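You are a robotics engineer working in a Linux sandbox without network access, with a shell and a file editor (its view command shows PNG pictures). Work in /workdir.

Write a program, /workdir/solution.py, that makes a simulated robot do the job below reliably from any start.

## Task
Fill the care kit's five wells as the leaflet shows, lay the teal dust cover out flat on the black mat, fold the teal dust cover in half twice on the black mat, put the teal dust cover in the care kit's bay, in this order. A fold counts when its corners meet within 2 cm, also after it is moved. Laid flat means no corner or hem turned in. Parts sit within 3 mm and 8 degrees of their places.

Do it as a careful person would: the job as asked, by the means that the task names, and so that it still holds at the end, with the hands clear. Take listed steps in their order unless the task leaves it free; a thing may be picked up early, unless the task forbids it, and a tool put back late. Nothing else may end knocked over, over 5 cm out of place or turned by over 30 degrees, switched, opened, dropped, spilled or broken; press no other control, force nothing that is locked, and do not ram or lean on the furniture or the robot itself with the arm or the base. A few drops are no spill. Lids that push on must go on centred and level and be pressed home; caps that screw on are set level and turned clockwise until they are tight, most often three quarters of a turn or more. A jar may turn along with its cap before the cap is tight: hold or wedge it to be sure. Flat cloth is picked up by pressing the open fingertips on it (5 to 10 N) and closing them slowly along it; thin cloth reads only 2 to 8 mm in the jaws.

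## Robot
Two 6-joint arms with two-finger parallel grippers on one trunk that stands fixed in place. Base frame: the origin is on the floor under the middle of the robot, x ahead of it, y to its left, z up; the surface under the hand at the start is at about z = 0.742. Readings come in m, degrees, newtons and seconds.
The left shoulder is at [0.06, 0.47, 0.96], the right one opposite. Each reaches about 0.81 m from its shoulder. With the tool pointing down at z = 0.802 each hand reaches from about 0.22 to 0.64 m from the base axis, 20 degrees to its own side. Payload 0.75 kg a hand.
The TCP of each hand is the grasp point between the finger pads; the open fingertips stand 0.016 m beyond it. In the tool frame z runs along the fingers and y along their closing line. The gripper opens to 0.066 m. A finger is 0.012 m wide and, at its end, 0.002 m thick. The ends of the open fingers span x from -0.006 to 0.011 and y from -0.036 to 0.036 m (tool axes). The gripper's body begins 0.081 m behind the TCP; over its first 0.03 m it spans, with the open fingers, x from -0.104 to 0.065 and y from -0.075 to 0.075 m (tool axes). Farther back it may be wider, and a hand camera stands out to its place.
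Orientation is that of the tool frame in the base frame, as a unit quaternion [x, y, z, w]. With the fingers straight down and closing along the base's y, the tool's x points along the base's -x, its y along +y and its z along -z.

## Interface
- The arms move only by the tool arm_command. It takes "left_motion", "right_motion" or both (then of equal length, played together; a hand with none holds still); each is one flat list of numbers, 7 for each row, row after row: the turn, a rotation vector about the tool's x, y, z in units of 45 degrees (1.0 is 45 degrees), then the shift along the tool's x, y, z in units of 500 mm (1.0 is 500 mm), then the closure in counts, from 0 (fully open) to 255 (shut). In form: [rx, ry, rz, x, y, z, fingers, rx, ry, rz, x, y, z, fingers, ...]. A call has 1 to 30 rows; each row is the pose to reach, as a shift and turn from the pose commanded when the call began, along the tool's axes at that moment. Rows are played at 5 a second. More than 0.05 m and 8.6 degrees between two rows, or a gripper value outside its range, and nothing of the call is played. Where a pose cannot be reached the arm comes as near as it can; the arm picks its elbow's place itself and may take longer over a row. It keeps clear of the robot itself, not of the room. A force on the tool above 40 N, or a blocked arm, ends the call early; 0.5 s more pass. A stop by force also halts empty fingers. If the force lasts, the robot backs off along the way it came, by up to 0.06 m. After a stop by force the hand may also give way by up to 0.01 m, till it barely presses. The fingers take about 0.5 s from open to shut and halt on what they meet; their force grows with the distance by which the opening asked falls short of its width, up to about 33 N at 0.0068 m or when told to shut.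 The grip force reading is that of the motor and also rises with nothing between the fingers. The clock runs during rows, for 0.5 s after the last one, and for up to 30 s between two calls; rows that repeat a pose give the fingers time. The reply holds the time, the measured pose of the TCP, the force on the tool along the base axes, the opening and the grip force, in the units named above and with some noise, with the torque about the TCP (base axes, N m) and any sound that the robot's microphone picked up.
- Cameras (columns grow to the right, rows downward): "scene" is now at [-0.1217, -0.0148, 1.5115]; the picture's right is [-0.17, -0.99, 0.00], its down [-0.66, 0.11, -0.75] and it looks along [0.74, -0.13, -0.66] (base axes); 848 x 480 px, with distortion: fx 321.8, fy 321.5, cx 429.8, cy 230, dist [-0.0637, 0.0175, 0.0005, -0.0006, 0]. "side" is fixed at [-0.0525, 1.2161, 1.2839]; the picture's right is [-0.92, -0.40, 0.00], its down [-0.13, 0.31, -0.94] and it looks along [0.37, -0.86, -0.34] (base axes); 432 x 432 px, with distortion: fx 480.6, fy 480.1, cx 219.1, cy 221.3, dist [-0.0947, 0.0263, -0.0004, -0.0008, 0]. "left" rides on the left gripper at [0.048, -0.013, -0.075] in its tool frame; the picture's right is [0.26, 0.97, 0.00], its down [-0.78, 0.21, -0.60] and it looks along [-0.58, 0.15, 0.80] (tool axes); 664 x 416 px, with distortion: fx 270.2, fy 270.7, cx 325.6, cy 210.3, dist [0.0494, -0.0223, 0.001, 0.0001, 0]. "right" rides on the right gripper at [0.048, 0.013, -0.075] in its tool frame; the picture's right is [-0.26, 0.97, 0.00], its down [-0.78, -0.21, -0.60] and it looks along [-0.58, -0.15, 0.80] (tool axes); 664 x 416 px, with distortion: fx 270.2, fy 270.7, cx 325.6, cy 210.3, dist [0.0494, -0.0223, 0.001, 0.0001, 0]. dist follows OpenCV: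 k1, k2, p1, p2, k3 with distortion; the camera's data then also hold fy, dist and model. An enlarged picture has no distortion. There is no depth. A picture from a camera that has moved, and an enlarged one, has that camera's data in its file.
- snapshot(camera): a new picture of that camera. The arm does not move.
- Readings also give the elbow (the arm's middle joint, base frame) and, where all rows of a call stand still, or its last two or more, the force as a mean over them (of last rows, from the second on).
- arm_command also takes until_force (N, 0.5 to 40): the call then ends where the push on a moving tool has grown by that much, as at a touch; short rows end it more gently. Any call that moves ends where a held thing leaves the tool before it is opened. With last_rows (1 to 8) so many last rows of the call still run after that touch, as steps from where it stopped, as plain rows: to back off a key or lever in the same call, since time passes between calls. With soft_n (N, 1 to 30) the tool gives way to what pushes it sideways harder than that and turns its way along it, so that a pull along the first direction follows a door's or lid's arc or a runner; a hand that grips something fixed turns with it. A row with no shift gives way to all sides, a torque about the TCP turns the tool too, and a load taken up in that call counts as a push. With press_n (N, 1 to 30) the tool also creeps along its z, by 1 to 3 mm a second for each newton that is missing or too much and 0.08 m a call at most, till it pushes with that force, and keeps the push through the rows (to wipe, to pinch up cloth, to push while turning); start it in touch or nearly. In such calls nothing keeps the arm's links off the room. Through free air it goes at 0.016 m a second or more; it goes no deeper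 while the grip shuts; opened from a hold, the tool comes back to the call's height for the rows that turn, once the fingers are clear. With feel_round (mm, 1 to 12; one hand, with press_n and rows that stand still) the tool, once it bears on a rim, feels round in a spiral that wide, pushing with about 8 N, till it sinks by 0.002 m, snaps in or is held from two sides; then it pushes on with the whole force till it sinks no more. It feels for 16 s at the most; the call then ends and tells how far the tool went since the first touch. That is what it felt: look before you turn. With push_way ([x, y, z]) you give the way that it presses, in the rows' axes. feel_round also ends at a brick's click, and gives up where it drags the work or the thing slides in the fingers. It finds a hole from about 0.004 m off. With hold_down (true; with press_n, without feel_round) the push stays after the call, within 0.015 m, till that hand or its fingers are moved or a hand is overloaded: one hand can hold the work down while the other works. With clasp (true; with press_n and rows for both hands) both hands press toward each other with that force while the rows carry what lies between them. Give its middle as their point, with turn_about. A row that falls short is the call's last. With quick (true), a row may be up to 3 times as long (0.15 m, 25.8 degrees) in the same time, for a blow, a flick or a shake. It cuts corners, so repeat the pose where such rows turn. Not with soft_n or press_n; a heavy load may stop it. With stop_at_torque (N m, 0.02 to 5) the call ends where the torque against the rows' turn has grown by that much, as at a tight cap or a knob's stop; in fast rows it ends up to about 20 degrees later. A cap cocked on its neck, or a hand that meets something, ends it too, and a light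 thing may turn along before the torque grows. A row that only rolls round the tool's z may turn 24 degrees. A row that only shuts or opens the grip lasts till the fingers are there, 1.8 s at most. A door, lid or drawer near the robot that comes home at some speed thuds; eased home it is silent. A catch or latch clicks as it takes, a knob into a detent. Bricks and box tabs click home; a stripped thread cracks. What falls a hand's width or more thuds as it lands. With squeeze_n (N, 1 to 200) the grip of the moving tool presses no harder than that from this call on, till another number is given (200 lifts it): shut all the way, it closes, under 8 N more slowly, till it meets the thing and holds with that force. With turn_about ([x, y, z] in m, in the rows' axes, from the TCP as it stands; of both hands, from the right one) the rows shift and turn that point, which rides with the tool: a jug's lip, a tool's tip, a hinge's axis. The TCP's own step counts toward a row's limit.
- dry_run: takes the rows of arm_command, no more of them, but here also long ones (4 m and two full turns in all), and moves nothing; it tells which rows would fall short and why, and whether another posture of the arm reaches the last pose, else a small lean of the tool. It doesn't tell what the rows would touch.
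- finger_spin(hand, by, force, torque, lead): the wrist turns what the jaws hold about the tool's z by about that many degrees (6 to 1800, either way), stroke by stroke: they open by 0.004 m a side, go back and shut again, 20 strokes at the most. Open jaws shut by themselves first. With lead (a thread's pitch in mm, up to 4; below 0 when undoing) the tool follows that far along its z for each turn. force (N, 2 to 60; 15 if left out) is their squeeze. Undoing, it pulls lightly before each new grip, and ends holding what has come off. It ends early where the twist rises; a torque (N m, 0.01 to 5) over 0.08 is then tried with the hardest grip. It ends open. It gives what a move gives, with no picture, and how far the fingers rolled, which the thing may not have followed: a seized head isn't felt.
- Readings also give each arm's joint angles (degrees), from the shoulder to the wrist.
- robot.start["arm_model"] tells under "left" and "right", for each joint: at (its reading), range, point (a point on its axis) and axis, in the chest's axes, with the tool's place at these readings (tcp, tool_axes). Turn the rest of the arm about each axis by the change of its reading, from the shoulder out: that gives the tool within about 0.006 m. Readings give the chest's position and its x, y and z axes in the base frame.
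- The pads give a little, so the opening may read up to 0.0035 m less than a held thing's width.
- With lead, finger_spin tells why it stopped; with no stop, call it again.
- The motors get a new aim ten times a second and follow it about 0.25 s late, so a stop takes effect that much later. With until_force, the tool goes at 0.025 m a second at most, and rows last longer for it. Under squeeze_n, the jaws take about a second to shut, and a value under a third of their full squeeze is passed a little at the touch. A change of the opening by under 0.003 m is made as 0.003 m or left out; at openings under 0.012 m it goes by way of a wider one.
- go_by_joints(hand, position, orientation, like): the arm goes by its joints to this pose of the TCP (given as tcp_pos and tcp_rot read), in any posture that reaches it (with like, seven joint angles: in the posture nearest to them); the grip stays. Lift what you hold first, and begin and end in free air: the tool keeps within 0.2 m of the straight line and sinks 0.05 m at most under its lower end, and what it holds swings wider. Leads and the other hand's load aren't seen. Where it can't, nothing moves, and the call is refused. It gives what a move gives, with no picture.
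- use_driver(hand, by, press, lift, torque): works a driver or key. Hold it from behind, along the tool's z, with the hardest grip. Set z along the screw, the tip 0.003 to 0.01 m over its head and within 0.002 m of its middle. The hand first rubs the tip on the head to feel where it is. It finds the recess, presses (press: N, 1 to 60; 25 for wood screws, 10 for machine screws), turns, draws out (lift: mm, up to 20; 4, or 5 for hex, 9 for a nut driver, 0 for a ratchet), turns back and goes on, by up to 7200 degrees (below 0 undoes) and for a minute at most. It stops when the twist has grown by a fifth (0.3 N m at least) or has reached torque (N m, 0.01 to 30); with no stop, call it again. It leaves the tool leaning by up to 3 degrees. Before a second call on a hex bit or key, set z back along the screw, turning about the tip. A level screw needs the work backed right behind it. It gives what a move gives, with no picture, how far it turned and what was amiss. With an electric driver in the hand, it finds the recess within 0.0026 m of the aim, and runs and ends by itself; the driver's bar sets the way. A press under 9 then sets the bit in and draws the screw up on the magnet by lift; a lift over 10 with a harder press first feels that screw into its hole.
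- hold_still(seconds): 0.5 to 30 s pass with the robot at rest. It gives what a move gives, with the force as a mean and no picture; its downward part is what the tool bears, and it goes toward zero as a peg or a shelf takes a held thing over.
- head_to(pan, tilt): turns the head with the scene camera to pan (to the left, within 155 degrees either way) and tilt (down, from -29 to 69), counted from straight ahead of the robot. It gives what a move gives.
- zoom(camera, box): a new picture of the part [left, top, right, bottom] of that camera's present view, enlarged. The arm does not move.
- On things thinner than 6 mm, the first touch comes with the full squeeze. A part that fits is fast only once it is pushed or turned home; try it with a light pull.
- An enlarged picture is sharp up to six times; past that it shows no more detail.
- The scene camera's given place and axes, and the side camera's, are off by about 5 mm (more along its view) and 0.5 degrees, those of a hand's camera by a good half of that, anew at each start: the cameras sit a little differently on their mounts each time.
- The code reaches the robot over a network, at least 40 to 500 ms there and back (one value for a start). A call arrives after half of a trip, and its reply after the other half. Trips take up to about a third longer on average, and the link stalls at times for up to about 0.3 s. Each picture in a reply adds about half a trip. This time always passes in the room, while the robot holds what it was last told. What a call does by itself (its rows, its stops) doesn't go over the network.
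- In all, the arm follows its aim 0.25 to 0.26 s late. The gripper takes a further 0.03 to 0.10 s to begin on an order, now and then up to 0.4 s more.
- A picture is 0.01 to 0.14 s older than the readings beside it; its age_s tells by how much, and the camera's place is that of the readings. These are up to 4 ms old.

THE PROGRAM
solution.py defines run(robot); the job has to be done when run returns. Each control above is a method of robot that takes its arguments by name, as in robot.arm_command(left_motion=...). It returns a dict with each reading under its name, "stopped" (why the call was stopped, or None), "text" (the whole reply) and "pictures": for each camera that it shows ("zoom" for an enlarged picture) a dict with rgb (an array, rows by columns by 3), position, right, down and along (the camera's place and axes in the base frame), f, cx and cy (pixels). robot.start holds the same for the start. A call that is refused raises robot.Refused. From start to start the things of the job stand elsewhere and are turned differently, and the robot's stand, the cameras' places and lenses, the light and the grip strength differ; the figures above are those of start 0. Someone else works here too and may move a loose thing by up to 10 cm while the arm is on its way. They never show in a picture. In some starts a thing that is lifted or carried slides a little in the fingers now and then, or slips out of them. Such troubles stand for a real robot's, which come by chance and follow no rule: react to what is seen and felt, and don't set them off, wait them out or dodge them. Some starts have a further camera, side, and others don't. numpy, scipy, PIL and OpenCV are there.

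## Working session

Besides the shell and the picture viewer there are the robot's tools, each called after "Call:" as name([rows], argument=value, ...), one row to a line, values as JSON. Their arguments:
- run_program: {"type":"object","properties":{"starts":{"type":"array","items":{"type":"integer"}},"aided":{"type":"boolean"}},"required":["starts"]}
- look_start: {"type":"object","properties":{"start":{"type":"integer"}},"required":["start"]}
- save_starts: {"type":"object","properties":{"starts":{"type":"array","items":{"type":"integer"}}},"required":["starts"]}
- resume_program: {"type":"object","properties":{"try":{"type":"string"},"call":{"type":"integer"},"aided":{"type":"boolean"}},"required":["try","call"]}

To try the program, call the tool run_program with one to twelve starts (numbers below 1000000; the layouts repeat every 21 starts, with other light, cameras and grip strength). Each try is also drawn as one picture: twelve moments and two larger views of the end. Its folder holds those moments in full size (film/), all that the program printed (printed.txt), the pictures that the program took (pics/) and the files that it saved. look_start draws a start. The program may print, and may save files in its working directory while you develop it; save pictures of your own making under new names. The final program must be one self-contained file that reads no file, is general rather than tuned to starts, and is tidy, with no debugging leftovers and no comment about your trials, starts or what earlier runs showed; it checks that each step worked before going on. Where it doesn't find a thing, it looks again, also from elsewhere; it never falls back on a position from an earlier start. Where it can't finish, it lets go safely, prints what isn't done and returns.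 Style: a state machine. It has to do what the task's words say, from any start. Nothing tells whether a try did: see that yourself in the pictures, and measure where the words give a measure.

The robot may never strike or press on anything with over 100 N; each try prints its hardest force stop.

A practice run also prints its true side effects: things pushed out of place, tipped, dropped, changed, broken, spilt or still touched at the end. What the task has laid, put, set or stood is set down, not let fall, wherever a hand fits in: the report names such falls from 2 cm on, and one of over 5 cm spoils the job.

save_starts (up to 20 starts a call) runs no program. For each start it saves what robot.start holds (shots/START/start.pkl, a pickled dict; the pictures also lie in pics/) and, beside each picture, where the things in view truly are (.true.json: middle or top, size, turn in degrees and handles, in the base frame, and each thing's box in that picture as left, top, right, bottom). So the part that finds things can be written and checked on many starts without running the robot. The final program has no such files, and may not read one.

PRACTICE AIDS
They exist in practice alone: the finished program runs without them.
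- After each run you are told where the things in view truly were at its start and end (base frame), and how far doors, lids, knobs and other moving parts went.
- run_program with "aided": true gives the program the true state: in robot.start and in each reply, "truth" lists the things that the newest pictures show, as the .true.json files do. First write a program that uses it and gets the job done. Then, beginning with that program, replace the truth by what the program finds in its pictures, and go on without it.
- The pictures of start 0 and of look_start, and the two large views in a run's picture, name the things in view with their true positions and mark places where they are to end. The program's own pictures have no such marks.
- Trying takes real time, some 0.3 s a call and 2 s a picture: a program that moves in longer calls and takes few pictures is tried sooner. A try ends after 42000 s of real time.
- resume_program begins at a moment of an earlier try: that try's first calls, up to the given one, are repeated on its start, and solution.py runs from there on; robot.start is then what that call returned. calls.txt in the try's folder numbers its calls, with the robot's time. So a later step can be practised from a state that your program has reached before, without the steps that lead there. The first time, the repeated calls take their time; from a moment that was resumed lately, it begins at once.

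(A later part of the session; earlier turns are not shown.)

Call:
run_program(starts=[0], aided=true)

```text
start 0: the program ran to its end; ended at 8 s after 10 calls; force stops 0; side effects: none; picture: runs/003_start0/film.png
truly, at the start (base frame, m): small grease tub middle [0.309, 0.429, 0.764], turned 64.0 degrees; oil dropper bottle middle [0.455, 0.404, 0.789], turned -153.0 degrees; spare tap tube middle [0.472, 0.466, 0.784], turned -106.0 degrees; push grease gun middle [0.605, 0.455, 0.789], turned 47.0 degrees; fuse vial middle [0.557, 0.459, 0.768], turned -100.0 degrees; teal dust cover middle [0.506, 0.051, 0.767], its own corners [[0.529, 0.1, 0.743], [0.612, 0.043, 0.744], [0.464, 0.088, 0.779], [0.361, 0.024, 0.743]], 18% lying open; black mat top [0.48, 0.12, 0.742], turned -90.0 degrees; care kit's bay top [0.515, -0.275, 0.744], turned -90.0 degrees; care kit case middle [0.482, -0.275, 0.757], turned -90.0 degrees
truly, at the end (base frame, m): small grease tub middle [0.309, 0.429, 0.764], turned 64.0 degrees; oil dropper bottle middle [0.455, 0.404, 0.789], turned -153.0 degrees; spare tap tube middle [0.472, 0.466, 0.784], turned -106.0 degrees; push grease gun middle [0.605, 0.455, 0.789], turned 47.0 degrees; fuse vial middle [0.557, 0.459, 0.768], turned -100.0 degrees; teal dust cover middle [0.506, 0.051, 0.767], its own corners [[0.529, 0.1, 0.743], [0.612, 0.043, 0.744], [0.464, 0.088, 0.779], [0.361, 0.024, 0.743]], 18% lying open; black mat top [0.48, 0.12, 0.742], turned -90.0 degrees; care kit's bay top [0.515, -0.275, 0.744], turned -90.0 degrees
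, 'yaw': -90.0}, {'name': "care kit's bay", 'top': [0.515, -0.275, 0.744], 'size': [0.228, 0.298], 'yaw': -90.0}]} []
t: 8.0
left_tcp_pos: [0.2996, 0.5988, 0.9999]
left_tcp_rot: [0.0, 1.0, -0.001, -0.003]
left_wrist_force: [2.7, 3.5, 5.8]
left_torque: [-0.14, 0.29, 0.0]
left_width: 0.0659
left_gripper_force: 0.0
left_joint angles: [-28.2, -14.9, 0.0, 117.5, -0.1, 77.8, -28.3]
left_elbow: [0.0427, 0.4611, 1.2652]
right_tcp_pos: [0.3014, -0.5995, 1.0431]
right_tcp_rot: [0.001, 1.0, 0.006, -0.013]
right_wrist_force: [9.0, -3.3, 2.8]
right_torque: [0.16, 0.1, -0.06]
right_width: 0.0659
right_gripper_force: 0.2
right_joint angles: [-28.1, -14.9, 0.0, 109.2, -0.1, 87.4, -28.0]
right_elbow: [0.0429, -0.4609, 1.2651]
left joints allow a turn about the tool's z of: [140.0, -200.0]
chest position: [0.0001, -0.0, 0.96]
chest axes: [[1.0, 0.0, 0.0], [0.0, 1.0, 0.0], [0.0, 0.0, 1.0]]
head pan, tilt: [0.1, 44.9]
{'stopped': None, 'text': 'left hand would fall short: row 1, 2 (row 1: the arm is stretched; short by 0.14 m and 0.0 degrees; no clear posture reaches the last pose from here)', 'left hand would fall short': 'row 1, 2 (row 1: the arm is stretched; short by 0.14 m and 0.0 degrees; no clear posture reaches the last pose from here)', 'truth': [{'name': 'small grease tub', 'centre': [0.309, 0.429, 0.764], 'size': [0.049, 0.049, 0.048], 'yaw': 64.0, 'tilt': 0, 'foot_top_z': [0.74, 0.788]}, {'name': 'oil dropper bottle', 'centre': [0.455, 0.404, 0.789], 'size': [0.033, 0.033, 0.098], 'yaw': -153.0, 'tilt': 0, 'foot_top_z': [0.74, 0.838]}, {'name': 'spare tap tube', 'centre': [0.472, 0.466, 0.784], 'size': [0.021, 0.021, 0.088], 'yaw': -106.0, 'tilt': 0, 'foot_top_z': [0.74, 0.828]}, {'name': 'push grease gun', 'centre': [0.605, 0.455, 0.789], 'size': [0.027, 0.027, 0.098], 'yaw': 47.0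, 'tilt': 0, 'foot_top_z': [0.74, 0.838]}, {'name': 'fuse vial', 'centre': [0.557, 0.459, 0.768], 'size': [0.016, 0.016, 0.056], 'yaw': -100.0, 'tilt': 0, 'foot_top_z': [0.74, 0.796]}, {'name': 'teal dust cover', 'centre': [0.506, 0.051, 0.767], 'corners': [[0.596, 0.101, 0.752], [0.361, 0.024, 0.743], [0.4, -0.043, 0.747], [0.612, 0.043, 0.744]], 'top_z': 0.813, 'own_corners': [[0.529, 0.1, 0.743], [0.612, 0.043, 0.744], [0.464, 0.088, 0.779], [0.361, 0.024, 0.743]], 'lies_open': 0.18}, {'name': 'black mat', 'top': [0.48, 0.12, 0.742], 'size': [0.496, 0.396], 'yaw': -90.0}, {'name': "care kit's bay", 'top': [0.515, -0.275, 0.744], 'size': [0.228, 0.298], 'yaw': -90.0}], 'pictures': {}}
```

```bash
cd /workdir; ls -R runs/003_start0 | head -60; cat runs/003_start0/calls.txt; cut -c1-700 runs/003_start0/printed.txt | grep -v -E '^(left|right|chest|head|t:)' | head -40
```

```text
runs/003_start0:
calls.txt
film
film.png
pics
printed.txt
solution.py

runs/003_start0/film:
00_0s.png
01_0s.png
02_6s.png
03_6s.png
04_6s.png
05_6s.png
06_6s.png
07_6s.png
08_6s.png
09_6s.png
10_8s.png
11_8s.png

runs/003_start0/pics:
000_left.json
000_left.png
000_right.json
000_right.png
000_scene.json
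000_scene.png
000_side.json
000_side.png
005_scene.json
005_scene.png
006_zoom.json
006_zoom.png
007_zoom.json
007_zoom.png
008_zoom.json
008_zoom.png
009_zoom.json
009_zoom.png
1 2.5 s go_by_joints
2 4.3 s go_by_joints
3 5.6 s head_to
4 5.8 s snapshot
5 6.0 s zoom
6 6.3 s zoom
7 6.6 s zoom
8 6.8 s zoom
9 8.0 s arm_command
10 8.1 s dry_run
['Refused', '_answer', '_n', 'start']
dict_keys(['stopped', 'text', 't', 'left_tcp_pos', 'left_tcp_rot', 'left_wrist_force', 'left_torque', 'left_width', 'left_gripper_force', 'left_joint angles', 'left_elbow', 'right_tcp_pos', 'right_tcp_rot', 'right_wrist_force', 'right_torque', 'right_width', 'right_gripper_force', 'right_joint angles', 'right_elbow', 'chest position', 'chest axes', 'head pan, tilt', 'truth', 'pictures', 'arm_model'])
[{'name': 'small grease tub', 'centre': [0.309, 0.429, 0.764], 'size': [0.049, 0.049, 0.048], 'yaw': 64.0, 'tilt': 0, 'foot_top_z': [0.74, 0.788]}, {'name': 'oil dropper bottle', 'centre': [0.455, 0.404, 0.789], 'size': [0.033, 0.033, 0.098], 'yaw': -153.0, 'tilt': 0, 'foot_top_z': [0.74, 0.838]}, {'name': 'spare tap tube', 'centre': [0.472, 0.466, 0.784], 'size': [0.021, 0.021, 0.088], 'yaw': -106.0, 'tilt': 0, 'foot_top_z': [0.74, 0.828]}, {'name': 'push grease gun', 'centre': [0.605, 0.455, 0.789], 'size': [0.027, 0.027, 0.098], 'yaw': 47.0, 'tilt': 0, 'foot_top_z': [0.74, 0.838]}, {'name': 'fuse vial', 'centre': [0.557, 0.459, 0.768], 'size': [0.016, 0.016, 0.056], 'yaw': -100.0, 'tilt':
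{'stopped': None, 't': 2.5, 'left_tcp_pos': [0.3492, 0.3624, 1.0825], 'left_tcp_rot': [0.002, 1.0, 0.003, -0.004], 'left_wrist_force': [0.6, -0.1, 0.0], 'left_torque': [-0.11, 0.08, -0.04], 'left_width': 0.0659, 'left_gripper_force': 0.1, 'left_joint angles': [20.5, -9.2, 0.0, 96.1, -0.1, 93.7, 20.3], 'left_elbow': [0.0701, 0.466, 1.266], 'right_tcp_pos': [0.3023, -0.5994, 1.0434], 'right_tcp_rot': [0.0, 1.0, 0.006, -0.013], 'right_wrist_force': [12.6, -5.2, 5.5], 'right_torque': [0.26, 0.2, -0.02], 'right_width': 0.0659, 'right_gripper_force': 0.1, 'right_joint angles': [-28.0, -14.7, 0.0, 109.0, -0.1, 87.5, -28.0], 'right_elbow': [0.0429, -0.4609, 1.2651], 'chest position': [0.0001, -0.0, 
{'stopped': None, 't': 4.3, 'left_tcp_pos': [0.302, 0.5997, 1.043], 'left_tcp_rot': [0.001, 1.0, -0.005, -0.012], 'left_wrist_force': [11.5, 6.4, 5.5], 'left_torque': [-0.13, 0.32, 0.04], 'left_width': 0.0659, 'left_gripper_force': 0.1, 'left_joint angles': [-28.1, -14.8, 0.0, 109.1, -0.1, 87.2, -28.2], 'left_elbow': [0.0427, 0.4611, 1.2652], 'right_tcp_pos': [0.3018, -0.5996, 1.0432], 'right_tcp_rot': [0.001, 1.0, 0.006, -0.013], 'right_wrist_force': [10.9, -4.7, 3.7], 'right_torque': [0.22, 0.18, -0.07], 'right_width': 0.0659, 'right_gripper_force': 0.1, 'right_joint angles': [-28.1, -14.8, 0.0, 109.1, -0.1, 87.4, -28.0], 'right_elbow': [0.0429, -0.4609, 1.2651], 'chest position': [0.0001,
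{'stopped': None, 't': 5.6, 'left_tcp_pos': [0.3016, 0.6001, 1.0429], 'left_tcp_rot': [0.0, 1.0, -0.005, -0.012], 'left_wrist_force': [10.4, 3.7, 2.5], 'left_torque': [-0.12, 0.25, 0.07], 'left_width': 0.0659, 'left_gripper_force': 0.0, 'left_joint angles': [-28.3, -14.8, 0.0, 109.2, -0.1, 87.2, -28.3], 'left_elbow': [0.0427, 0.4611, 1.2652], 'right_tcp_pos': [0.3017, -0.5995, 1.0432], 'right_tcp_rot': [0.001, 1.0, 0.006, -0.013], 'right_wrist_force': [10.6, -3.8, 4.3], 'right_torque': [0.19, 0.19, -0.02], 'right_width': 0.0659, 'right_gripper_force': 0.1, 'right_joint angles': [-28.1, -14.8, 0.0, 109.1, -0.1, 87.4, -28.0], 'right_elbow': [0.0429, -0.4609, 1.2651], 'chest position': [0.0001,
{'stopped': None, 'taken': '', 'truth': [{'name': 'small grease tub', 'centre': [0.309, 0.429, 0.764], 'size': [0.049, 0.049, 0.048], 'yaw': 64.0, 'tilt': 0, 'foot_top_z': [0.74, 0.788]}, {'name': 'oil dropper bottle', 'centre': [0.455, 0.404, 0.789], 'size': [0.033, 0.033, 0.098], 'yaw': -153.0, 'tilt': 0, 'foot_top_z': [0.74, 0.838]}, {'name': 'spare tap tube', 'centre': [0.472, 0.466, 0.784], 'size': [0.021, 0.021, 0.088], 'yaw': -106.0, 'tilt': 0, 'foot_top_z': [0.74, 0.828]}, {'name': 'push grease gun', 'centre': [0.605, 0.455, 0.789], 'size': [0.027, 0.027, 0.098], 'yaw': 47.0, 'tilt': 0, 'foot_top_z': [0.74, 0.838]}, {'name': 'fuse vial', 'centre': [0.557, 0.459, 0.768], 'size': [0.01
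taken
4.23 times; it has an f, cx and cy of its own
{'position': array([-1.2310e-01,  1.0000e-04,  1.5066e+00]), 'right': array([ 9.e-04, -1.e+00,  0.e+00]), 'down': array([-7.064e-01, -6.000e-04, -7.078e-01]), 'along': array([ 7.078e-01,  6.000e-04, -7.064e-01]), 'f': 1360.0, 'cx': 616.7, 'cy': 481.7, 'age_s': 0.037, 'rgb': (482, 848, 3)}
4.75 times; it has an f, cx and cy of its own
{'position': array([-1.2310e-01,  1.0000e-04,  1.5066e+00]), 'right': array([ 9.e-04, -1.e+00,  0.e+00]), 'down': array([-7.064e-01, -6.000e-04, -7.078e-01]), 'along': array([ 7.078e-01,  6.000e-04, -7.064e-01]), 'f': 1529.3, 'cx': -87.9, 'cy': -133.6, 'age_s': 0.021, 'rgb': (482, 848, 3)}
4.88 times; it has an f, cx and cy of its own
{'position': array([-1.2310e-01,  1.0000e-04,  1.5066e+00]), 'right': array([ 9.e-04, -1.e+00,  0.e+00]), 'down': array([-7.064e-01, -6.000e-04, -7.078e-01]), 'along': array([ 7.078e-01,  6.000e-04, -7.064e-01]), 'f': 1570.6, 'cx': 506.8, 'cy': 98.0, 'age_s': 0.036, 'rgb': (482, 848, 3)}
3.69 times; it has an f, cx and cy of its own
{'position': array([-1.2310e-01,  1.0000e-04,  1.5066e+00]), 'right': array([ 9.e-04, -1.e+00,  0.e+00]), 'down': array([-7.064e-01, -6.000e-04, -7.078e-01]), 'along': array([ 7.078e-01,  6.000e-04, -7.064e-01]), 'f': 1187.0, 'cx': 1000.3, 'cy': 80.2, 'age_s': 0.02, 'rgb': (482, 848, 3)}
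{'stopped': None, 't': 8.0, 'left_tcp_pos': [0.2996, 0.5988, 0.9999], 'left_tcp_rot': [0.0, 1.0, -0.001, -0.003], 'left_wrist_force': [2.7, 3.5, 5.8], 'left_torque': [-0.14, 0.29, 0.0], 'left_width': 0.0659, 'left_gripper_force': 0.0, 'left_joint angles': [-28.2, -14.9, 0.0, 117.5, -0.1, 77.8, -28.3], 'left_elbow': [0.0427, 0.4611, 1.2652], 'right_tcp_pos': [0.3014, -0.5995, 1.0431], 'right_tcp_rot': [0.001, 1.0, 0.006, -0.013], 'right_wrist_force': [9.0, -3.3, 2.8], 'right_torque': [0.16, 0.1, -0.06], 'right_width': 0.0659, 'right_gripper_force': 0.2, 'right_joint angles': [-28.1, -14.9, 0.0, 109.2, -0.1, 87.4, -28.0], 'right_elbow': [0.0429, -0.4609, 1.2651], "left joints allow a turn abou
{'stopped': None, 'text': 'left hand would fall short: row 1, 2 (row 1: the arm is stretched; short by 0.14 m and 0.0 degrees; no clear posture reaches the last pose from here)', 'left hand would fall short': 'row 1, 2 (row 1: the arm is stretched; short by 0.14 m and 0.0 degrees; no clear posture reaches the last pose from here)', 'truth': [{'name': 'small grease tub', 'centre': [0.309, 0.429, 0.764], 'size': [0.049, 0.049, 0.048], 'yaw': 64.0, 'tilt': 0, 'foot_top_z': [0.74, 0.788]}, {'name': 'oil dropper bottle', 'centre': [0.455, 0.404, 0.789], 'size': [0.033, 0.033, 0.098], 'yaw': -153.0, 'tilt': 0, 'foot_top_z': [0.74, 0.838]}, {'name': 'spare tap tube', 'centre': [0.472, 0.466, 0.784]
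```

View /workdir/runs/003_start0/pics/006_zoom.png

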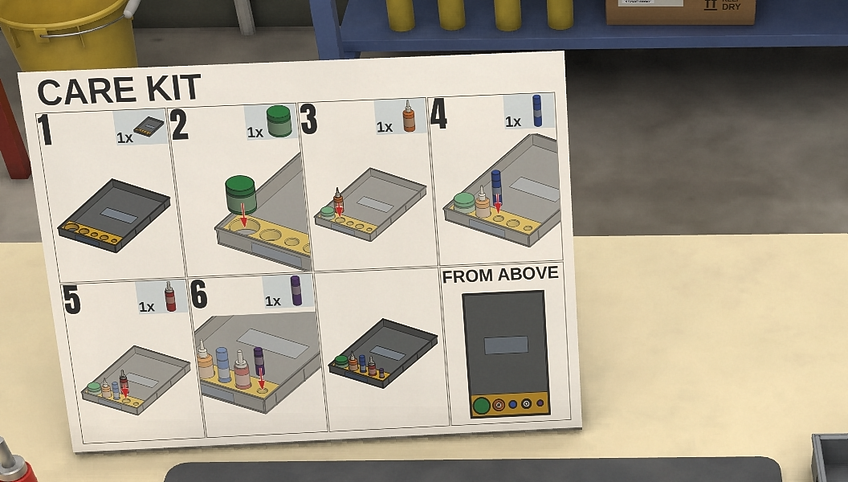

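View /workdir/runs/003_start0/pics/007_zoom.png

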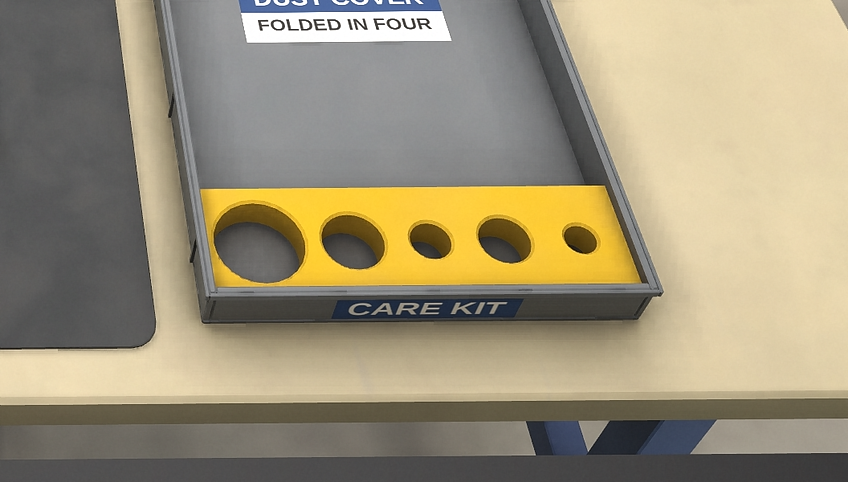

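View /workdir/runs/003_start0/pics/008_zoom.png

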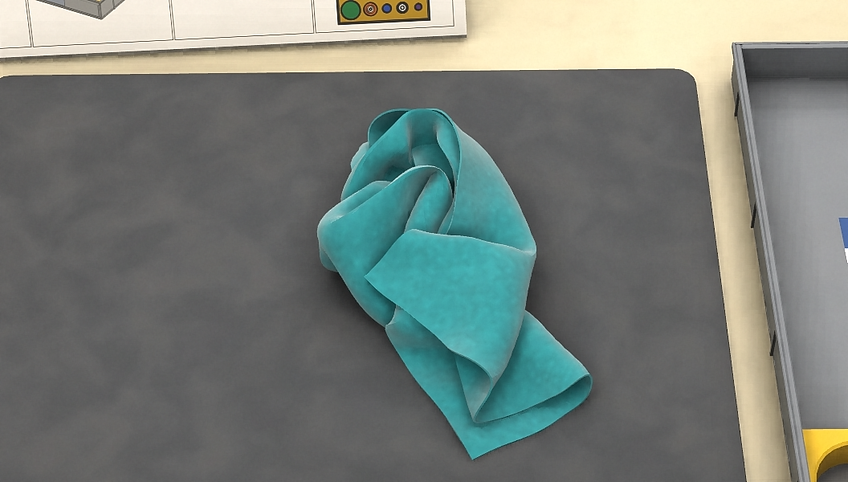

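View /workdir/runs/003_start0/pics/009_zoom.png

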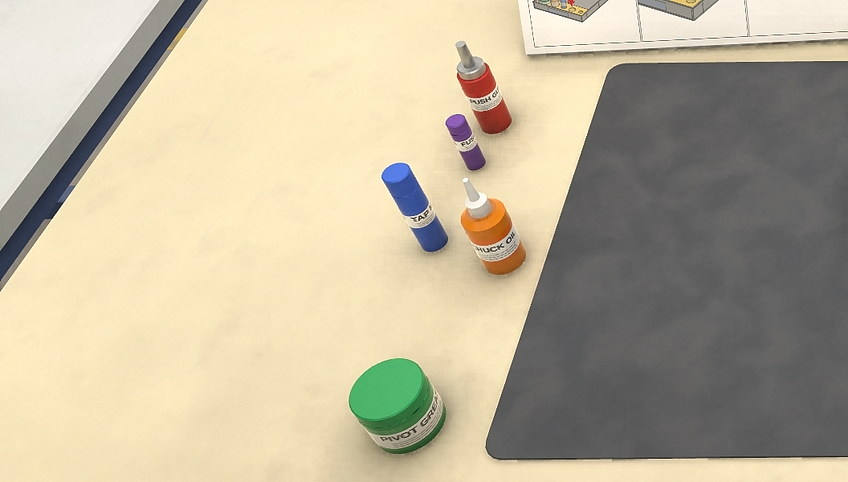

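```bash
cd /workdir
cat > dev/lib0.py <<'E'
import numpy as np, time, pickle, math
from scipy.spatial.transform import Rotation as Rot
np.set_printoptions(precision=4,suppress=True,linewidth=200)
SH={'left':np.array([0.06,0.47,0.96]),'right':np.array([0.06,-0.47,0.96])}
DOWN=np.diag([-1.,1,-1])
def ori(az,tilt=0,roll=0):
    return Rot.from_euler('z',az,degrees=True).as_matrix()@Rot.from_euler('y',-tilt,degrees=True).as_matrix()@DOWN@Rot.from_euler('z',roll,degrees=True).as_matrix()
def azi(h,p): return math.degrees(math.atan2(p[1]-SH[h][1],p[0]-SH[h][0]))
def proj(p,X):
    d=np.array(X)-p['position']; z=d@p['along']
    return np.array([p['cx']+p['f']*(d@p['right'])/z, p['cy']+p['f']*(d@p['down'])/z])
class B:
    def __init__(s,robot):
        s.r=robot; s.last=robot.start; s.log=[]
        s.cmd={h:s.pose(h) for h in SH}; s.g={h:0 for h in SH}
    def pose(s,h): return np.array(s.last[h+'_tcp_pos']),Rot.from_quat(s.last[h+'_tcp_rot']).as_matrix()
    def jump(s,h,p,R):
        s.last=s.r.go_by_joints(hand=h,position=[float(x) for x in p],orientation=[float(x) for x in Rot.from_matrix(R).as_quat()]); s.cmd[h]=(np.array(p,float),R)
    def rows(s,h,p,R,g,n):
        p0,R0=s.cmd[h]; d=R0.T@(np.array(p)-p0); w=Rot.from_matrix(R0.T@R).as_rotvec(degrees=True)
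        return [list(w*k/n/45)+list(d*k/n/.5)+[s.g[h]+(g-s.g[h])*k/n] for k in range(1,n+1)]
    def mv(s,T,step=0.04,hold=0,n=1,**kw):
        T={h:(np.array(t[0],float) if t[0] is not None else s.cmd[h][0],t[1] if len(t)>1 and t[1] is not None else s.cmd[h][1],t[2] if len(t)>2 else s.g[h]) for h,t in T.items()}
        for h,(p,R,g) in T.items():
            n=max(n,int(np.ceil(np.linalg.norm(p-s.cmd[h][0])/step)),int(np.ceil(np.degrees(Rot.from_matrix(s.cmd[h][1].T@R).magnitude())/8)))
        a={}
        for h,(p,R,g) in T.items():
            r=s.rows(h,p,R,g,n); r+=[r[-1]]*hold; a[h+'_motion']=[float(x) for q in r for x in q]
        s.last=s.r.arm_command(**a,**kw)
        for h,(p,R,g) in T.items(): s.cmd[h]=(p,R); s.g[h]=g
        if s.last['stopped']: print('STOP',s.last['stopped'])
        return s.last
    def st(s,h,tag=''):
        p,R=s.pose(h); L=s.last
        print(tag,h,'t',L['t'],'p',p,'dp',np.round((p-s.cmd[h][0])*1e3,1),'dr',np.round(Rot.from_matrix(R@s.cmd[h][1].T).as_rotvec(degrees=True),1),'F',L[h+'_wrist_force'],'w',L[h+'_width'],L[h+'_gripper_force'])
    def snap(s,c,tag=''):
        r=s.r.snapshot(camera=c); p=r['pictures'][c]; s.log.append(dict(cam=c,tag=tag,pic=p,read={k:v for k,v in s.last.items() if k!='pictures'},cmd=dict(s.cmd),truth=r.get('truth'))); return p
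    def zoom(s,c,box,tag=''):
        r=s.r.zoom(camera=c,box=[int(x) for x in box]); p=r['pictures']['zoom']; s.log.append(dict(cam=c+'z',tag=tag,pic=p,read={k:v for k,v in s.last.items() if k!='pictures'},cmd=dict(s.cmd),truth=r.get('truth'))); return p
    def save(s): pickle.dump(dict(log=s.log,model=s.r.start.get('arm_model')),open('log.pkl','wb'))
E
cat > dev/exp1.py <<'E'
def run(robot):
    b=B(robot); rng=np.random.default_rng(1)
    mat=[t for t in robot.start['truth'] if t['name']=='black mat'][0]['top']
    t0=time.time()
    for h,sg in (('left',1),('right',-1)):
        b.jump(h,[0.3,0.6*sg,1.05],ori(0))
    b.last=robot.head_to(pan=0,tilt=45); b.snap('scene')
    for h,sg in (('left',1),('right',-1)):
        b.mv({h:([0.3,0.3*sg,1.05],ori(-20*sg))})
        k=0
        while k<22:
            p=np.array([rng.uniform(.25,.5),mat[1]+rng.uniform(-.25,.25),rng.uniform(.92,1.1)])
            tilt=rng.uniform(-10,35); az=azi(h,p)
            R=ori(az,tilt,rng.uniform(-60,60))
            w=p-R[:,2]*0.2
            if np.linalg.norm(w-SH[h])>0.58 or np.linalg.norm(w-SH[h])<0.25: continue
            c=p+R@[0.048,0,-0.075]; d=R@[-.58,0,.8]; x=c+d*(0.742-c[2])/d[2]
            if abs(x[0]-.52)>.18 or abs(x[1]-mat[1])>.25: continue
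            k+=1
            b.mv({h:(p,R)},hold=2); b.st(h,k); b.snap(h)
        p=np.array([0.35,0.15*sg,1.0]); R=ori(-30*sg)
        b.mv({h:(p,R)},hold=2); b.st(h,'base')
        for ax in range(3):
            for d in (1,1,1,1,-1,-1,-1,-1,-1,-1):
                p=p+np.eye(3)[ax]*0.002*d
                b.mv({h:(p,R)}); b.st(h,'step%d %d'%(ax,d))
        b.last=robot.hold_still(seconds=3); b.st(h,'still')
        b.mv({h:([0.3,0.6*sg,1.05],ori(0))})
    b.save(); print(time.time()-t0)
E
cat dev/lib0.py dev/exp1.py > solution.py
```

```text
(no output)
```

Call:
run_program(starts=[0,3], aided=true)

```text
start 0: the program ran to its end; ended at 198 s after 160 calls; force stops 0; side effects: none; picture: runs/004_start0/film.png
truly, at the start (base frame, m): small grease tub middle [0.309, 0.429, 0.764], turned 64.0 degrees; oil dropper bottle middle [0.455, 0.404, 0.789], turned -153.0 degrees; spare tap tube middle [0.472, 0.466, 0.784], turned -106.0 degrees; push grease gun middle [0.605, 0.455, 0.789], turned 47.0 degrees; fuse vial middle [0.557, 0.459, 0.768], turned -100.0 degrees; teal dust cover middle [0.506, 0.051, 0.767], its own corners [[0.529, 0.1, 0.743], [0.612, 0.043, 0.744], [0.464, 0.088, 0.779], [0.361, 0.024, 0.743]], 18% lying open; black mat top [0.48, 0.12, 0.742], turned -90.0 degrees; care kit's bay top [0.515, -0.275, 0.744], turned -90.0 degrees; care kit case middle [0.482, -0.275, 0.757], turned -90.0 degrees
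truly, at the end (base frame, m): small grease tub middle [0.309, 0.429, 0.764], turned 64.0 degrees; oil dropper bottle middle [0.455, 0.404, 0.789], turned -153.0 degrees; spare tap tube middle [0.472, 0.466, 0.784], turned -106.0 degrees; push grease gun middle [0.605, 0.455, 0.789], turned 47.0 degrees; fuse vial middle [0.557, 0.459, 0.768], turned -100.0 degrees; teal dust cover middle [0.506, 0.051, 0.767], its own corners [[0.529, 0.1, 0.743], [0.612, 0.043, 0.744], [0.464, 0.088, 0.779], [0.361, 0.024, 0.743]], 18% lying open; black mat top [0.48, 0.12, 0.742], turned -90.0 degrees; care kit's bay top [0.515, -0.275, 0.744], turned -90.0 degrees
0.9829] dp [  0.2  -2.1 -17.1] dr [-1.9  1.6  0. ] F [-1.3, -3.3, -7.5] w 0.0659 0.0
step1 1 right t 176.4 p [ 0.3459 -0.1461  0.9847] dp [ -0.1  -2.1 -15.3] dr [-1.6  1.5  0. ] F [-3.9, -6.2, -6.4] w 0.0659 0.0
step1 1 right t 177.3 p [ 0.3461 -0.1435  0.9883] dp [  0.1  -1.5 -11.7] dr [-1.4  1.2 -0.1] F [-6.6, -8.9, -6.8] w 0.0659 0.1
step1 -1 right t 178.2 p [ 0.3461 -0.1433  0.9886] dp [  0.1   0.7 -11.4] dr [-1.2  1.1 -0.1] F [7.5, 8.9, 2.4] w 0.0659 0.1
step1 -1 right t 179.1 p [ 0.3452 -0.1443  0.987 ] dp [ -0.8   1.7 -13. ] dr [-1.6  1.4 -0.1] F [8.8, 11.8, 3.8] w 0.0659 0.1
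step1 -1 right t 180.0 p [ 0.3454 -0.1457  0.9857] dp [ -0.6   2.3 -14.3] dr [-1.7  1.4 -0.1] F [9.8, 13.4, 4.6] w 0.0659 0.1
step1 -1 right t 180.8 p [ 0.3459 -0.1476  0.9843] dp [ -0.1   2.4 -15.7] dr [-1.9  1.6  0. ] F [11.9, 14.4, 2.5] w 0.0659 0.1
step1 -1 right t 181.7 p [ 0.3463 -0.1501  0.9829] dp [  0.3   1.9 -17.1] dr [-2.   1.7  0. ] F [13.5, 15.0, 2.7] w 0.0659 0.1
step1 -1 right t 182.6 p [ 0.3459 -0.1518  0.983 ] dp [ -0.1   2.2 -17. ] dr [-1.9  1.6  0. ] F [12.4, 16.0, 2.3] w 0.0659 0.0
step2 1 right t 183.5 p [ 0.346  -0.1519  0.9838] dp [  0.    2.1 -18.2] dr [-1.9  1.6  0. ] F [10.4, 11.3, -1.4] w 0.0659 0.0
step2 1 right t 184.3 p [ 0.3452 -0.1528  0.9845] dp [ -0.8   1.2 -19.5] dr [-2.   1.8  0. ] F [5.6, 6.0, -5.7] w 0.0659 0.0
step2 1 right t 185.2 p [ 0.3447 -0.1536  0.985 ] dp [ -1.3   0.4 -21. ] dr [-2.3  1.9  0. ] F [-0.1, 1.9, -8.1] w 0.0659 0.0
step2 1 right t 186.1 p [ 0.3444 -0.1541  0.9867] dp [ -1.6  -0.1 -21.3] dr [-2.3  2.   0. ] F [-0.1, 0.5, -8.8] w 0.0659 0.0
step2 -1 right t 187.0 p [ 0.3446 -0.154   0.9871] dp [ -1.4   0.  -18.9] dr [-2.3  1.9 -0.1] F [1.9, 1.8, -5.8] w 0.0659 0.1
step2 -1 right t 187.9 p [ 0.3451 -0.1533  0.9874] dp [ -0.9   0.7 -16.6] dr [-2.   1.8  0. ] F [6.2, 7.2, -0.4] w 0.0659 0.0
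step2 -1 right t 188.8 p [ 0.3459 -0.1527  0.9874] dp [ -0.1   1.3 -14.6] dr [-1.9  1.6  0. ] F [10.4, 11.6, 3.2] w 0.0659 0.1
step2 -1 right t 189.7 p [ 0.346  -0.1525  0.9861] dp [  0.    1.5 -13.9] dr [-1.8  1.4  0. ] F [11.3, 14.2, 2.9] w 0.0659 0.1
step2 -1 right t 190.6 p [ 0.3459 -0.1525  0.9843] dp [ -0.1   1.5 -13.7] dr [-1.6  1.4  0. ] F [11.3, 12.7, 3.9] w 0.0659 0.1
step2 -1 right t 191.4 p [ 0.346  -0.1526  0.9833] dp [  0.    1.4 -12.7] dr [-1.6  1.4  0. ] F [9.9, 12.8, 4.4] w 0.0659 0.0
still right t 195.1 p [ 0.3459 -0.1531  0.9831] dp [ -0.1   0.9 -12.9] dr [-1.7  1.3 -0.1] F [8.7, 9.1, 1.8] w 0.0659 0.1
578.2010369300842

start 3: the program ran to its end; ended at 186 s after 160 calls; force stops 0; side effects: none; picture: runs/004_start3/film.png
truly, at the start (base frame, m): small grease tub middle [0.44, 0.466, 0.764], turned 74.0 degrees; oil dropper bottle middle [0.327, 0.223, 0.789], turned 61.0 degrees; spare tap tube middle [0.359, 0.294, 0.784], turned -77.0 degrees; push grease gun middle [0.532, 0.251, 0.789], turned 36.0 degrees; fuse vial middle [0.407, 0.275, 0.768], turned -98.0 degrees; teal dust cover middle [0.46, -0.152, 0.767], its own corners [[0.502, -0.112, 0.743], [0.579, -0.156, 0.743], [0.43, -0.1, 0.767], [0.304, -0.143, 0.743]], 20% lying open; black mat top [0.48, -0.08, 0.742], turned -90.0 degrees; care kit's bay top [0.515, -0.475, 0.744], turned -90.0 degrees
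truly, at the end (base frame, m): small grease tub middle [0.44, 0.466, 0.764], turned 74.0 degrees; oil dropper bottle middle [0.327, 0.223, 0.789], turned 61.0 degrees; spare tap tube middle [0.359, 0.294, 0.784], turned -77.0 degrees; push grease gun middle [0.532, 0.251, 0.789], turned 36.0 degrees; fuse vial middle [0.407, 0.275, 0.768], turned -98.0 degrees; teal dust cover middle [0.46, -0.152, 0.767], its own corners [[0.502, -0.112, 0.743], [0.579, -0.156, 0.743], [0.43, -0.1, 0.767], [0.304, -0.143, 0.743]], 20% lying open; black mat top [0.48, -0.08, 0.742], turned -90.0 degrees; care kit's bay top [0.515, -0.475, 0.744], turned -90.0 degrees; care kit case middle [0.482, -0.475, 0.757], turned -90.0 degrees
6 p [ 0.347  -0.1495  0.9866] dp [  1.   -3.5 -13.4] dr [-1.6  1.1 -0.1] F [-4.2, -4.8, -6.6] w 0.066 0.1
step1 1 right t 165.4 p [ 0.3464 -0.1477  0.9876] dp [  0.4  -3.7 -12.4] dr [-1.3  1.  -0.1] F [-6.2, -10.2, -6.6] w 0.066 0.0
step1 1 right t 166.2 p [ 0.3467 -0.1457  0.9908] dp [ 0.7 -3.7 -9.2] dr [-1.   0.7 -0.1] F [-8.7, -11.3, -7.7] w 0.066 0.2
step1 -1 right t 167.1 p [ 0.3466 -0.1454  0.9911] dp [ 0.6 -1.4 -8.9] dr [-1.   0.7 -0.1] F [-1.0, -2.0, -2.0] w 0.066 0.1
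step1 -1 right t 167.9 p [ 0.3465 -0.1454  0.9911] dp [ 0.5  0.6 -8.9] dr [-1.   0.7 -0.1] F [4.8, 6.9, 3.5] w 0.066 0.1
step1 -1 right t 168.7 p [ 0.3461 -0.1468  0.9895] dp [  0.1   1.2 -10.5] dr [-1.2  0.9 -0.1] F [7.3, 10.3, 5.4] w 0.066 0.0
step1 -1 right t 169.6 p [ 0.3456 -0.1492  0.9865] dp [ -0.4   0.8 -13.5] dr [-1.6  1.1 -0.1] F [11.0, 14.2, 4.7] w 0.066 0.1
step1 -1 right t 170.4 p [ 0.3455 -0.1502  0.9843] dp [ -0.5   1.8 -15.7] dr [-1.7  1.3 -0.1] F [12.2, 15.5, 4.7] w 0.066 0.1
step1 -1 right t 171.2 p [ 0.3465 -0.1527  0.9839] dp [  0.5   1.3 -16.1] dr [-1.7  1.4  0. ] F [13.4, 15.7, 2.3] w 0.066 0.1
step2 1 right t 172.0 p [ 0.3466 -0.153   0.9843] dp [  0.6   1.  -17.7] dr [-1.7  1.3  0. ] F [9.2, 10.9, -0.8] w 0.066 0.0
step2 1 right t 172.9 p [ 0.3461 -0.1542  0.9848] dp [  0.1  -0.2 -19.2] dr [-2.   1.6  0. ] F [1.2, 3.3, -7.1] w 0.066 0.0
step2 1 right t 173.7 p [ 0.3454 -0.1552  0.985 ] dp [ -0.6  -1.2 -21. ] dr [-2.1  1.8  0. ] F [-0.5, -0.5, -8.5] w 0.066 0.1
step2 1 right t 174.5 p [ 0.3454 -0.1551  0.9871] dp [ -0.6  -1.1 -20.9] dr [-2.3  1.9  0. ] F [-0.9, -0.2, -9.4] w 0.066 0.0
step2 -1 right t 175.4 p [ 0.3457 -0.1548  0.9875] dp [ -0.3  -0.8 -18.5] dr [-2.1  1.8  0. ] F [2.5, 3.9, -3.9] w 0.066 0.1
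step2 -1 right t 176.2 p [ 0.3466 -0.1541  0.9878] dp [  0.6  -0.1 -16.2] dr [-1.9  1.4  0. ] F [11.0, 13.2, 2.3] w 0.066 0.1
step2 -1 right t 177.0 p [ 0.3469 -0.1538  0.9866] dp [  0.9   0.2 -15.4] dr [-1.7  1.3  0. ] F [12.6, 13.6, 4.1] w 0.066 0.1
step2 -1 right t 177.8 p [ 0.3471 -0.1535  0.9863] dp [  1.1   0.5 -13.7] dr [-1.6  1.2  0. ] F [11.1, 12.8, 3.6] w 0.066 0.0
step2 -1 right t 178.7 p [ 0.3474 -0.1531  0.9851] dp [  1.4   0.9 -12.9] dr [-1.5  1.1  0. ] F [11.8, 12.7, 4.3] w 0.066 0.1
step2 -1 right t 179.5 p [ 0.3473 -0.1531  0.9837] dp [  1.3   0.9 -12.3] dr [-1.4  1.1  0. ] F [10.1, 11.4, 4.4] w 0.066 0.0
still right t 183.2 p [ 0.3471 -0.1537  0.9829] dp [  1.1   0.3 -13.1] dr [-1.5  1.1 -0.1] F [7.4, 9.1, 3.2] w 0.066 0.1
523.4090237617493
```

```bash
cd /workdir; ls runs; head -56 runs/*4_start0/printed.txt | cut -c1-170
```

```text
003_start0
004_start0
004_start3
1 left t 10.4 p [0.3552 0.2831 0.9938] dp [-0.6 -0.8  0.1] dr [-0.2  0.3 -0.5] F [1.3, -0.7, 7.7] w 0.0659 0.0
2 left t 14.9 p [0.43   0.142  0.9641] dp [-1.2  1.4 -5.7] dr [0.3 0.9 0.2] F [-14.2, 13.1, -3.8] w 0.0659 0.1
3 left t 17.3 p [0.4123 0.2925 1.0121] dp [  2.   -3.8 -14.6] dr [ 1.   2.3 -0.4] F [16.4, -8.0, 3.2] w 0.0659 0.0
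4 left t 19.6 p [0.3773 0.1266 1.05  ] dp [-0.1  1.2 -5.5] dr [0.5 0.4 0.2] F [-15.6, 18.0, -11.2] w 0.0659 0.0
5 left t 22.7 p [0.2648 0.2834 0.9432] dp [-0.9  0.7 -6.4] dr [ 1.1  1.3 -0.6] F [11.0, -10.6, 1.5] w 0.0659 0.0
6 left t 25.1 p [0.393  0.2887 1.0451] dp [-3.6 -1.1 -5.7] dr [0.2 0.5 0. ] F [-13.2, 5.8, -8.0] w 0.0659 0.0
7 left t 27.2 p [0.2688 0.3497 1.0113] dp [-0.  -1.7 -5.9] dr [0.8 1.  0.3] F [10.8, -3.5, 6.1] w 0.0659 0.1
8 left t 29.9 p [0.2871 0.3466 0.9465] dp [-2.5  0.6 -1.3] dr [ 0.2  0.1 -0.3] F [-3.8, 1.8, 4.1] w 0.0659 0.0
9 left t 32.8 p [0.2771 0.0541 0.9312] dp [-2.4  4.  -5.6] dr [1.  0.4 0.3] F [-7.0, 15.6, -3.1] w 0.0659 0.0
10 left t 35.6 p [0.3631 0.3122 0.9624] dp [ -2.7  -0.1 -14.6] dr [0.7 2.3 0.2] F [-2.0, -0.7, -9.5] w 0.0659 0.1
11 left t 37.9 p [0.3178 0.148  1.0048] dp [ -1.5   2.8 -15.5] dr [ 1.7  1.6 -0. ] F [-1.4, 3.3, -3.9] w 0.0659 0.1
12 left t 39.7 p [0.3436 0.1523 1.0257] dp [-2.8  2.1 -6. ] dr [ 0.4  0.5 -0.3] F [-12.2, 12.6, -7.1] w 0.0659 0.1
13 left t 42.0 p [0.2647 0.1926 0.9157] dp [  0.1   2.6 -12.7] dr [ 1.7  1.2 -0.2] F [10.5, -13.7, -1.1] w 0.0659 0.1
14 left t 44.1 p [0.317  0.1592 1.054 ] dp [ -0.9   1.  -11. ] dr [1.  0.8 0. ] F [-7.4, 6.1, -8.9] w 0.0659 0.0
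15 left t 46.9 p [0.4563 0.2431 0.9425] dp [ 0.2  0.1 -0.3] dr [0.1 0.3 0.1] F [0.6, -2.2, 7.1] w 0.0659 0.1
16 left t 49.2 p [0.2936 0.1884 0.9421] dp [ -0.9   4.9 -13.3] dr [ 2.   1.4 -0.2] F [-2.0, 2.2, -9.2] w 0.0659 0.1
17 left t 51.3 p [0.3775 0.1108 1.0113] dp [-3.1  1.3 -6.1] dr [0.7 0.5 0.1] F [-15.1, 16.2, -8.5] w 0.0659 0.1
18 left t 55.0 p [0.3194 0.3259 1.0052] dp [-0.1 -0.4 -7.5] dr [ 0.9  1.6 -0.5] F [12.1, -7.7, 3.9] w 0.0659 0.1
19 left t 57.7 p [0.3717 0.0596 1.0242] dp [ 0.4  1.5 -8. ] dr [ 0.5  0.6 -0.3] F [-13.3, 18.0, -9.0] w 0.0659 0.0
20 left t 60.5 p [0.3439 0.2079 0.9447] dp [ -1.4   0.1 -12. ] dr [1.7 1.6 0.1] F [11.8, -11.8, 1.4] w 0.0659 0.0
21 left t 63.0 p [0.3696 0.0633 1.0237] dp [ 0.3  0.4 -6.8] dr [ 0.5  0.6 -0.1] F [-16.8, 22.1, -10.8] w 0.0659 0.0
22 left t 65.6 p [0.324  0.2759 0.9928] dp [ -1.   -1.  -11.2] dr [1.2 1.8 0.1] F [12.0, -10.5, 3.1] w 0.0659 0.1
base left t 67.7 p [0.3498 0.1536 0.9934] dp [-0.2  3.6 -6.6] dr [0.6 0.5 0.5] F [-12.2, 13.7, -5.8] w 0.0659 0.0
step0 1 left t 68.5 p [0.351  0.1524 0.9939] dp [-1.   2.4 -6.1] dr [0.6 0.5 0.3] F [-12.7, 13.8, -6.8] w 0.0659 0.1
step0 1 left t 69.5 p [0.3518 0.1513 0.9939] dp [-2.2  1.3 -6.1] dr [0.6 0.5 0.2] F [-12.2, 12.8, -6.6] w 0.0659 0.0
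step0 1 left t 70.3 p [0.3534 0.1513 0.9938] dp [-2.6  1.3 -6.2] dr [0.6 0.5 0.2] F [-12.2, 12.9, -6.5] w 0.0659 0.0
step0 1 left t 71.3 p [0.3551 0.1519 0.9935] dp [-2.9  1.9 -6.5] dr [0.6 0.5 0.2] F [-12.7, 12.6, -6.4] w 0.0659 0.1
step0 -1 left t 72.2 p [0.3557 0.1512 0.9939] dp [-0.3  1.2 -6.1] dr [0.6 0.5 0.2] F [-4.0, 3.7, -0.4] w 0.0659 0.1
step0 -1 left t 73.0 p [0.3555 0.151  0.9939] dp [ 1.5  1.  -6.1] dr [0.6 0.5 0.1] F [2.6, -1.8, 1.1] w 0.0659 0.1
step0 -1 left t 73.9 p [0.3539 0.1497 0.9936] dp [ 1.9 -0.3 -6.4] dr [ 0.8  0.6 -0. ] F [6.7, -5.2, 4.0] w 0.0659 0.1
step0 -1 left t 74.8 p [0.3516 0.15   0.9913] dp [ 1.6  0.  -8.7] dr [ 1.   0.9 -0. ] F [8.5, -8.2, 4.2] w 0.0659 0.0
step0 -1 left t 75.6 p [0.3493 0.1506 0.9888] dp [  1.3   0.6 -11.2] dr [ 1.4  1.2 -0. ] F [9.3, -10.1, 5.2] w 0.0659 0.0
step0 -1 left t 76.5 p [0.3479 0.1497 0.9878] dp [  1.9  -0.3 -12.2] dr [ 1.4  1.3 -0. ] F [11.3, -11.3, 3.9] w 0.0659 0.1
step1 1 left t 77.4 p [0.3467 0.1506 0.9862] dp [  0.7  -1.4 -13.8] dr [ 1.6  1.4 -0. ] F [11.7, -12.9, 4.2] w 0.0659 0.0
step1 1 left t 78.3 p [0.346  0.1521 0.9839] dp [  0.   -1.9 -16.1] dr [ 1.9  1.6 -0. ] F [12.8, -14.9, 3.1] w 0.0659 0.1
step1 1 left t 79.1 p [0.3458 0.1538 0.9828] dp [ -0.2  -2.2 -17.2] dr [1.9 1.7 0.2] F [13.2, -15.2, 3.8] w 0.0659 0.1
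step1 1 left t 80.0 p [0.3459 0.156  0.9829] dp [ -0.1  -2.  -17.1] dr [1.9 1.7 0.2] F [14.6, -16.3, 3.0] w 0.0659 0.1
step1 -1 left t 80.9 p [0.3459 0.1562 0.9829] dp [ -0.1   0.2 -17.1] dr [1.9 1.7 0.2] F [9.5, -9.6, 0.0] w 0.0659 0.1
step1 -1 left t 81.8 p [0.3457 0.156  0.9831] dp [ -0.3   2.  -16.9] dr [1.9 1.7 0.2] F [-1.9, 4.8, -6.9] w 0.0659 0.0
step1 -1 left t 82.6 p [0.3459 0.1545 0.9845] dp [ -0.1   2.5 -15.5] dr [ 1.7  1.6 -0. ] F [-4.3, 5.1, -7.8] w 0.0659 0.0
step1 -1 left t 83.5 p [0.3457 0.1518 0.9867] dp [ -0.3   1.8 -13.3] dr [ 1.4  1.3 -0. ] F [-5.9, 7.5, -7.6] w 0.0659 0.1
step1 -1 left t 84.4 p [0.3457 0.1499 0.9896] dp [ -0.3   1.9 -10.4] dr [ 1.2  1.1 -0. ] F [-6.8, 9.8, -6.6] w 0.0659 0.1
step1 -1 left t 85.3 p [0.3457 0.1481 0.9912] dp [-0.3  2.1 -8.8] dr [ 0.9  0.8 -0. ] F [-9.1, 10.4, -6.4] w 0.0659 0.1
step2 1 left t 86.2 p [0.3457 0.147  0.9941] dp [-0.3  1.  -7.9] dr [ 0.9  0.7 -0. ] F [-10.0, 12.1, -6.5] w 0.0659 0.1
step2 1 left t 87.0 p [0.3454 0.1473 0.9956] dp [-0.6  1.3 -8.4] dr [ 0.9  0.8 -0. ] F [-9.6, 11.0, -7.1] w 0.0659 0.0
step2 1 left t 87.9 p [0.3453 0.1475 0.9962] dp [-0.7  1.5 -9.8] dr [ 1.1  0.9 -0. ] F [-9.1, 11.1, -6.5] w 0.0659 0.1
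step2 1 left t 88.8 p [0.3448 0.1473 0.9979] dp [ -1.2   1.3 -10.1] dr [ 1.2  1.  -0. ] F [-8.1, 8.9, -7.2] w 0.0659 0.0
step2 -1 left t 89.6 p [0.3449 0.1472 0.9981] dp [-1.1  1.2 -7.9] dr [ 1.2  1.  -0. ] F [-1.1, 0.9, 0.8] w 0.0659 0.1
step2 -1 left t 90.5 p [0.3456 0.1467 0.9981] dp [-0.4  0.7 -5.9] dr [ 0.9  0.8 -0.1] F [2.2, -2.5, 3.4] w 0.0659 0.1
step2 -1 left t 91.4 p [0.3461 0.1463 0.9974] dp [ 0.1  0.3 -4.6] dr [ 0.9  0.6 -0.1] F [5.4, -5.6, 6.1] w 0.0659 0.1
step2 -1 left t 92.3 p [0.3462 0.1458 0.9955] dp [ 0.2 -0.2 -4.5] dr [ 0.8  0.6 -0.1] F [4.7, -5.1, 6.1] w 0.0659 0.0
step2 -1 left t 93.2 p [0.3461 0.1461 0.9937] dp [ 0.1  0.1 -4.3] dr [ 0.8  0.6 -0.1] F [5.5, -4.8, 6.3] w 0.0659 0.1
step2 -1 left t 94.0 p [0.3457 0.1463 0.9912] dp [-0.3  0.3 -4.8] dr [ 0.8  0.6 -0.1] F [4.8, -4.2, 5.7] w 0.0659 0.0
still left t 97.7 p [0.3454 0.1467 0.9902] dp [-0.6  0.7 -5.8] dr [ 0.8  0.7 -0.1] F [2.5, -3.3, 5.2] w 0.0659 0.1
1 right t 106.1 p [ 0.3804 -0.0042  0.9821] dp [ 2.  -4.6 -8.4] dr [-0.8  0.5 -0.5] F [-14.1, -20.7, -6.0] w 0.0659 0.0
2 right t 109.1 p [ 0.4444 -0.1195  0.9251] dp [ -0.8   0.4 -24.6] dr [-1.7  1.7  0.4] F [15.3, 14.4, -0.6] w 0.0659 0.1
```

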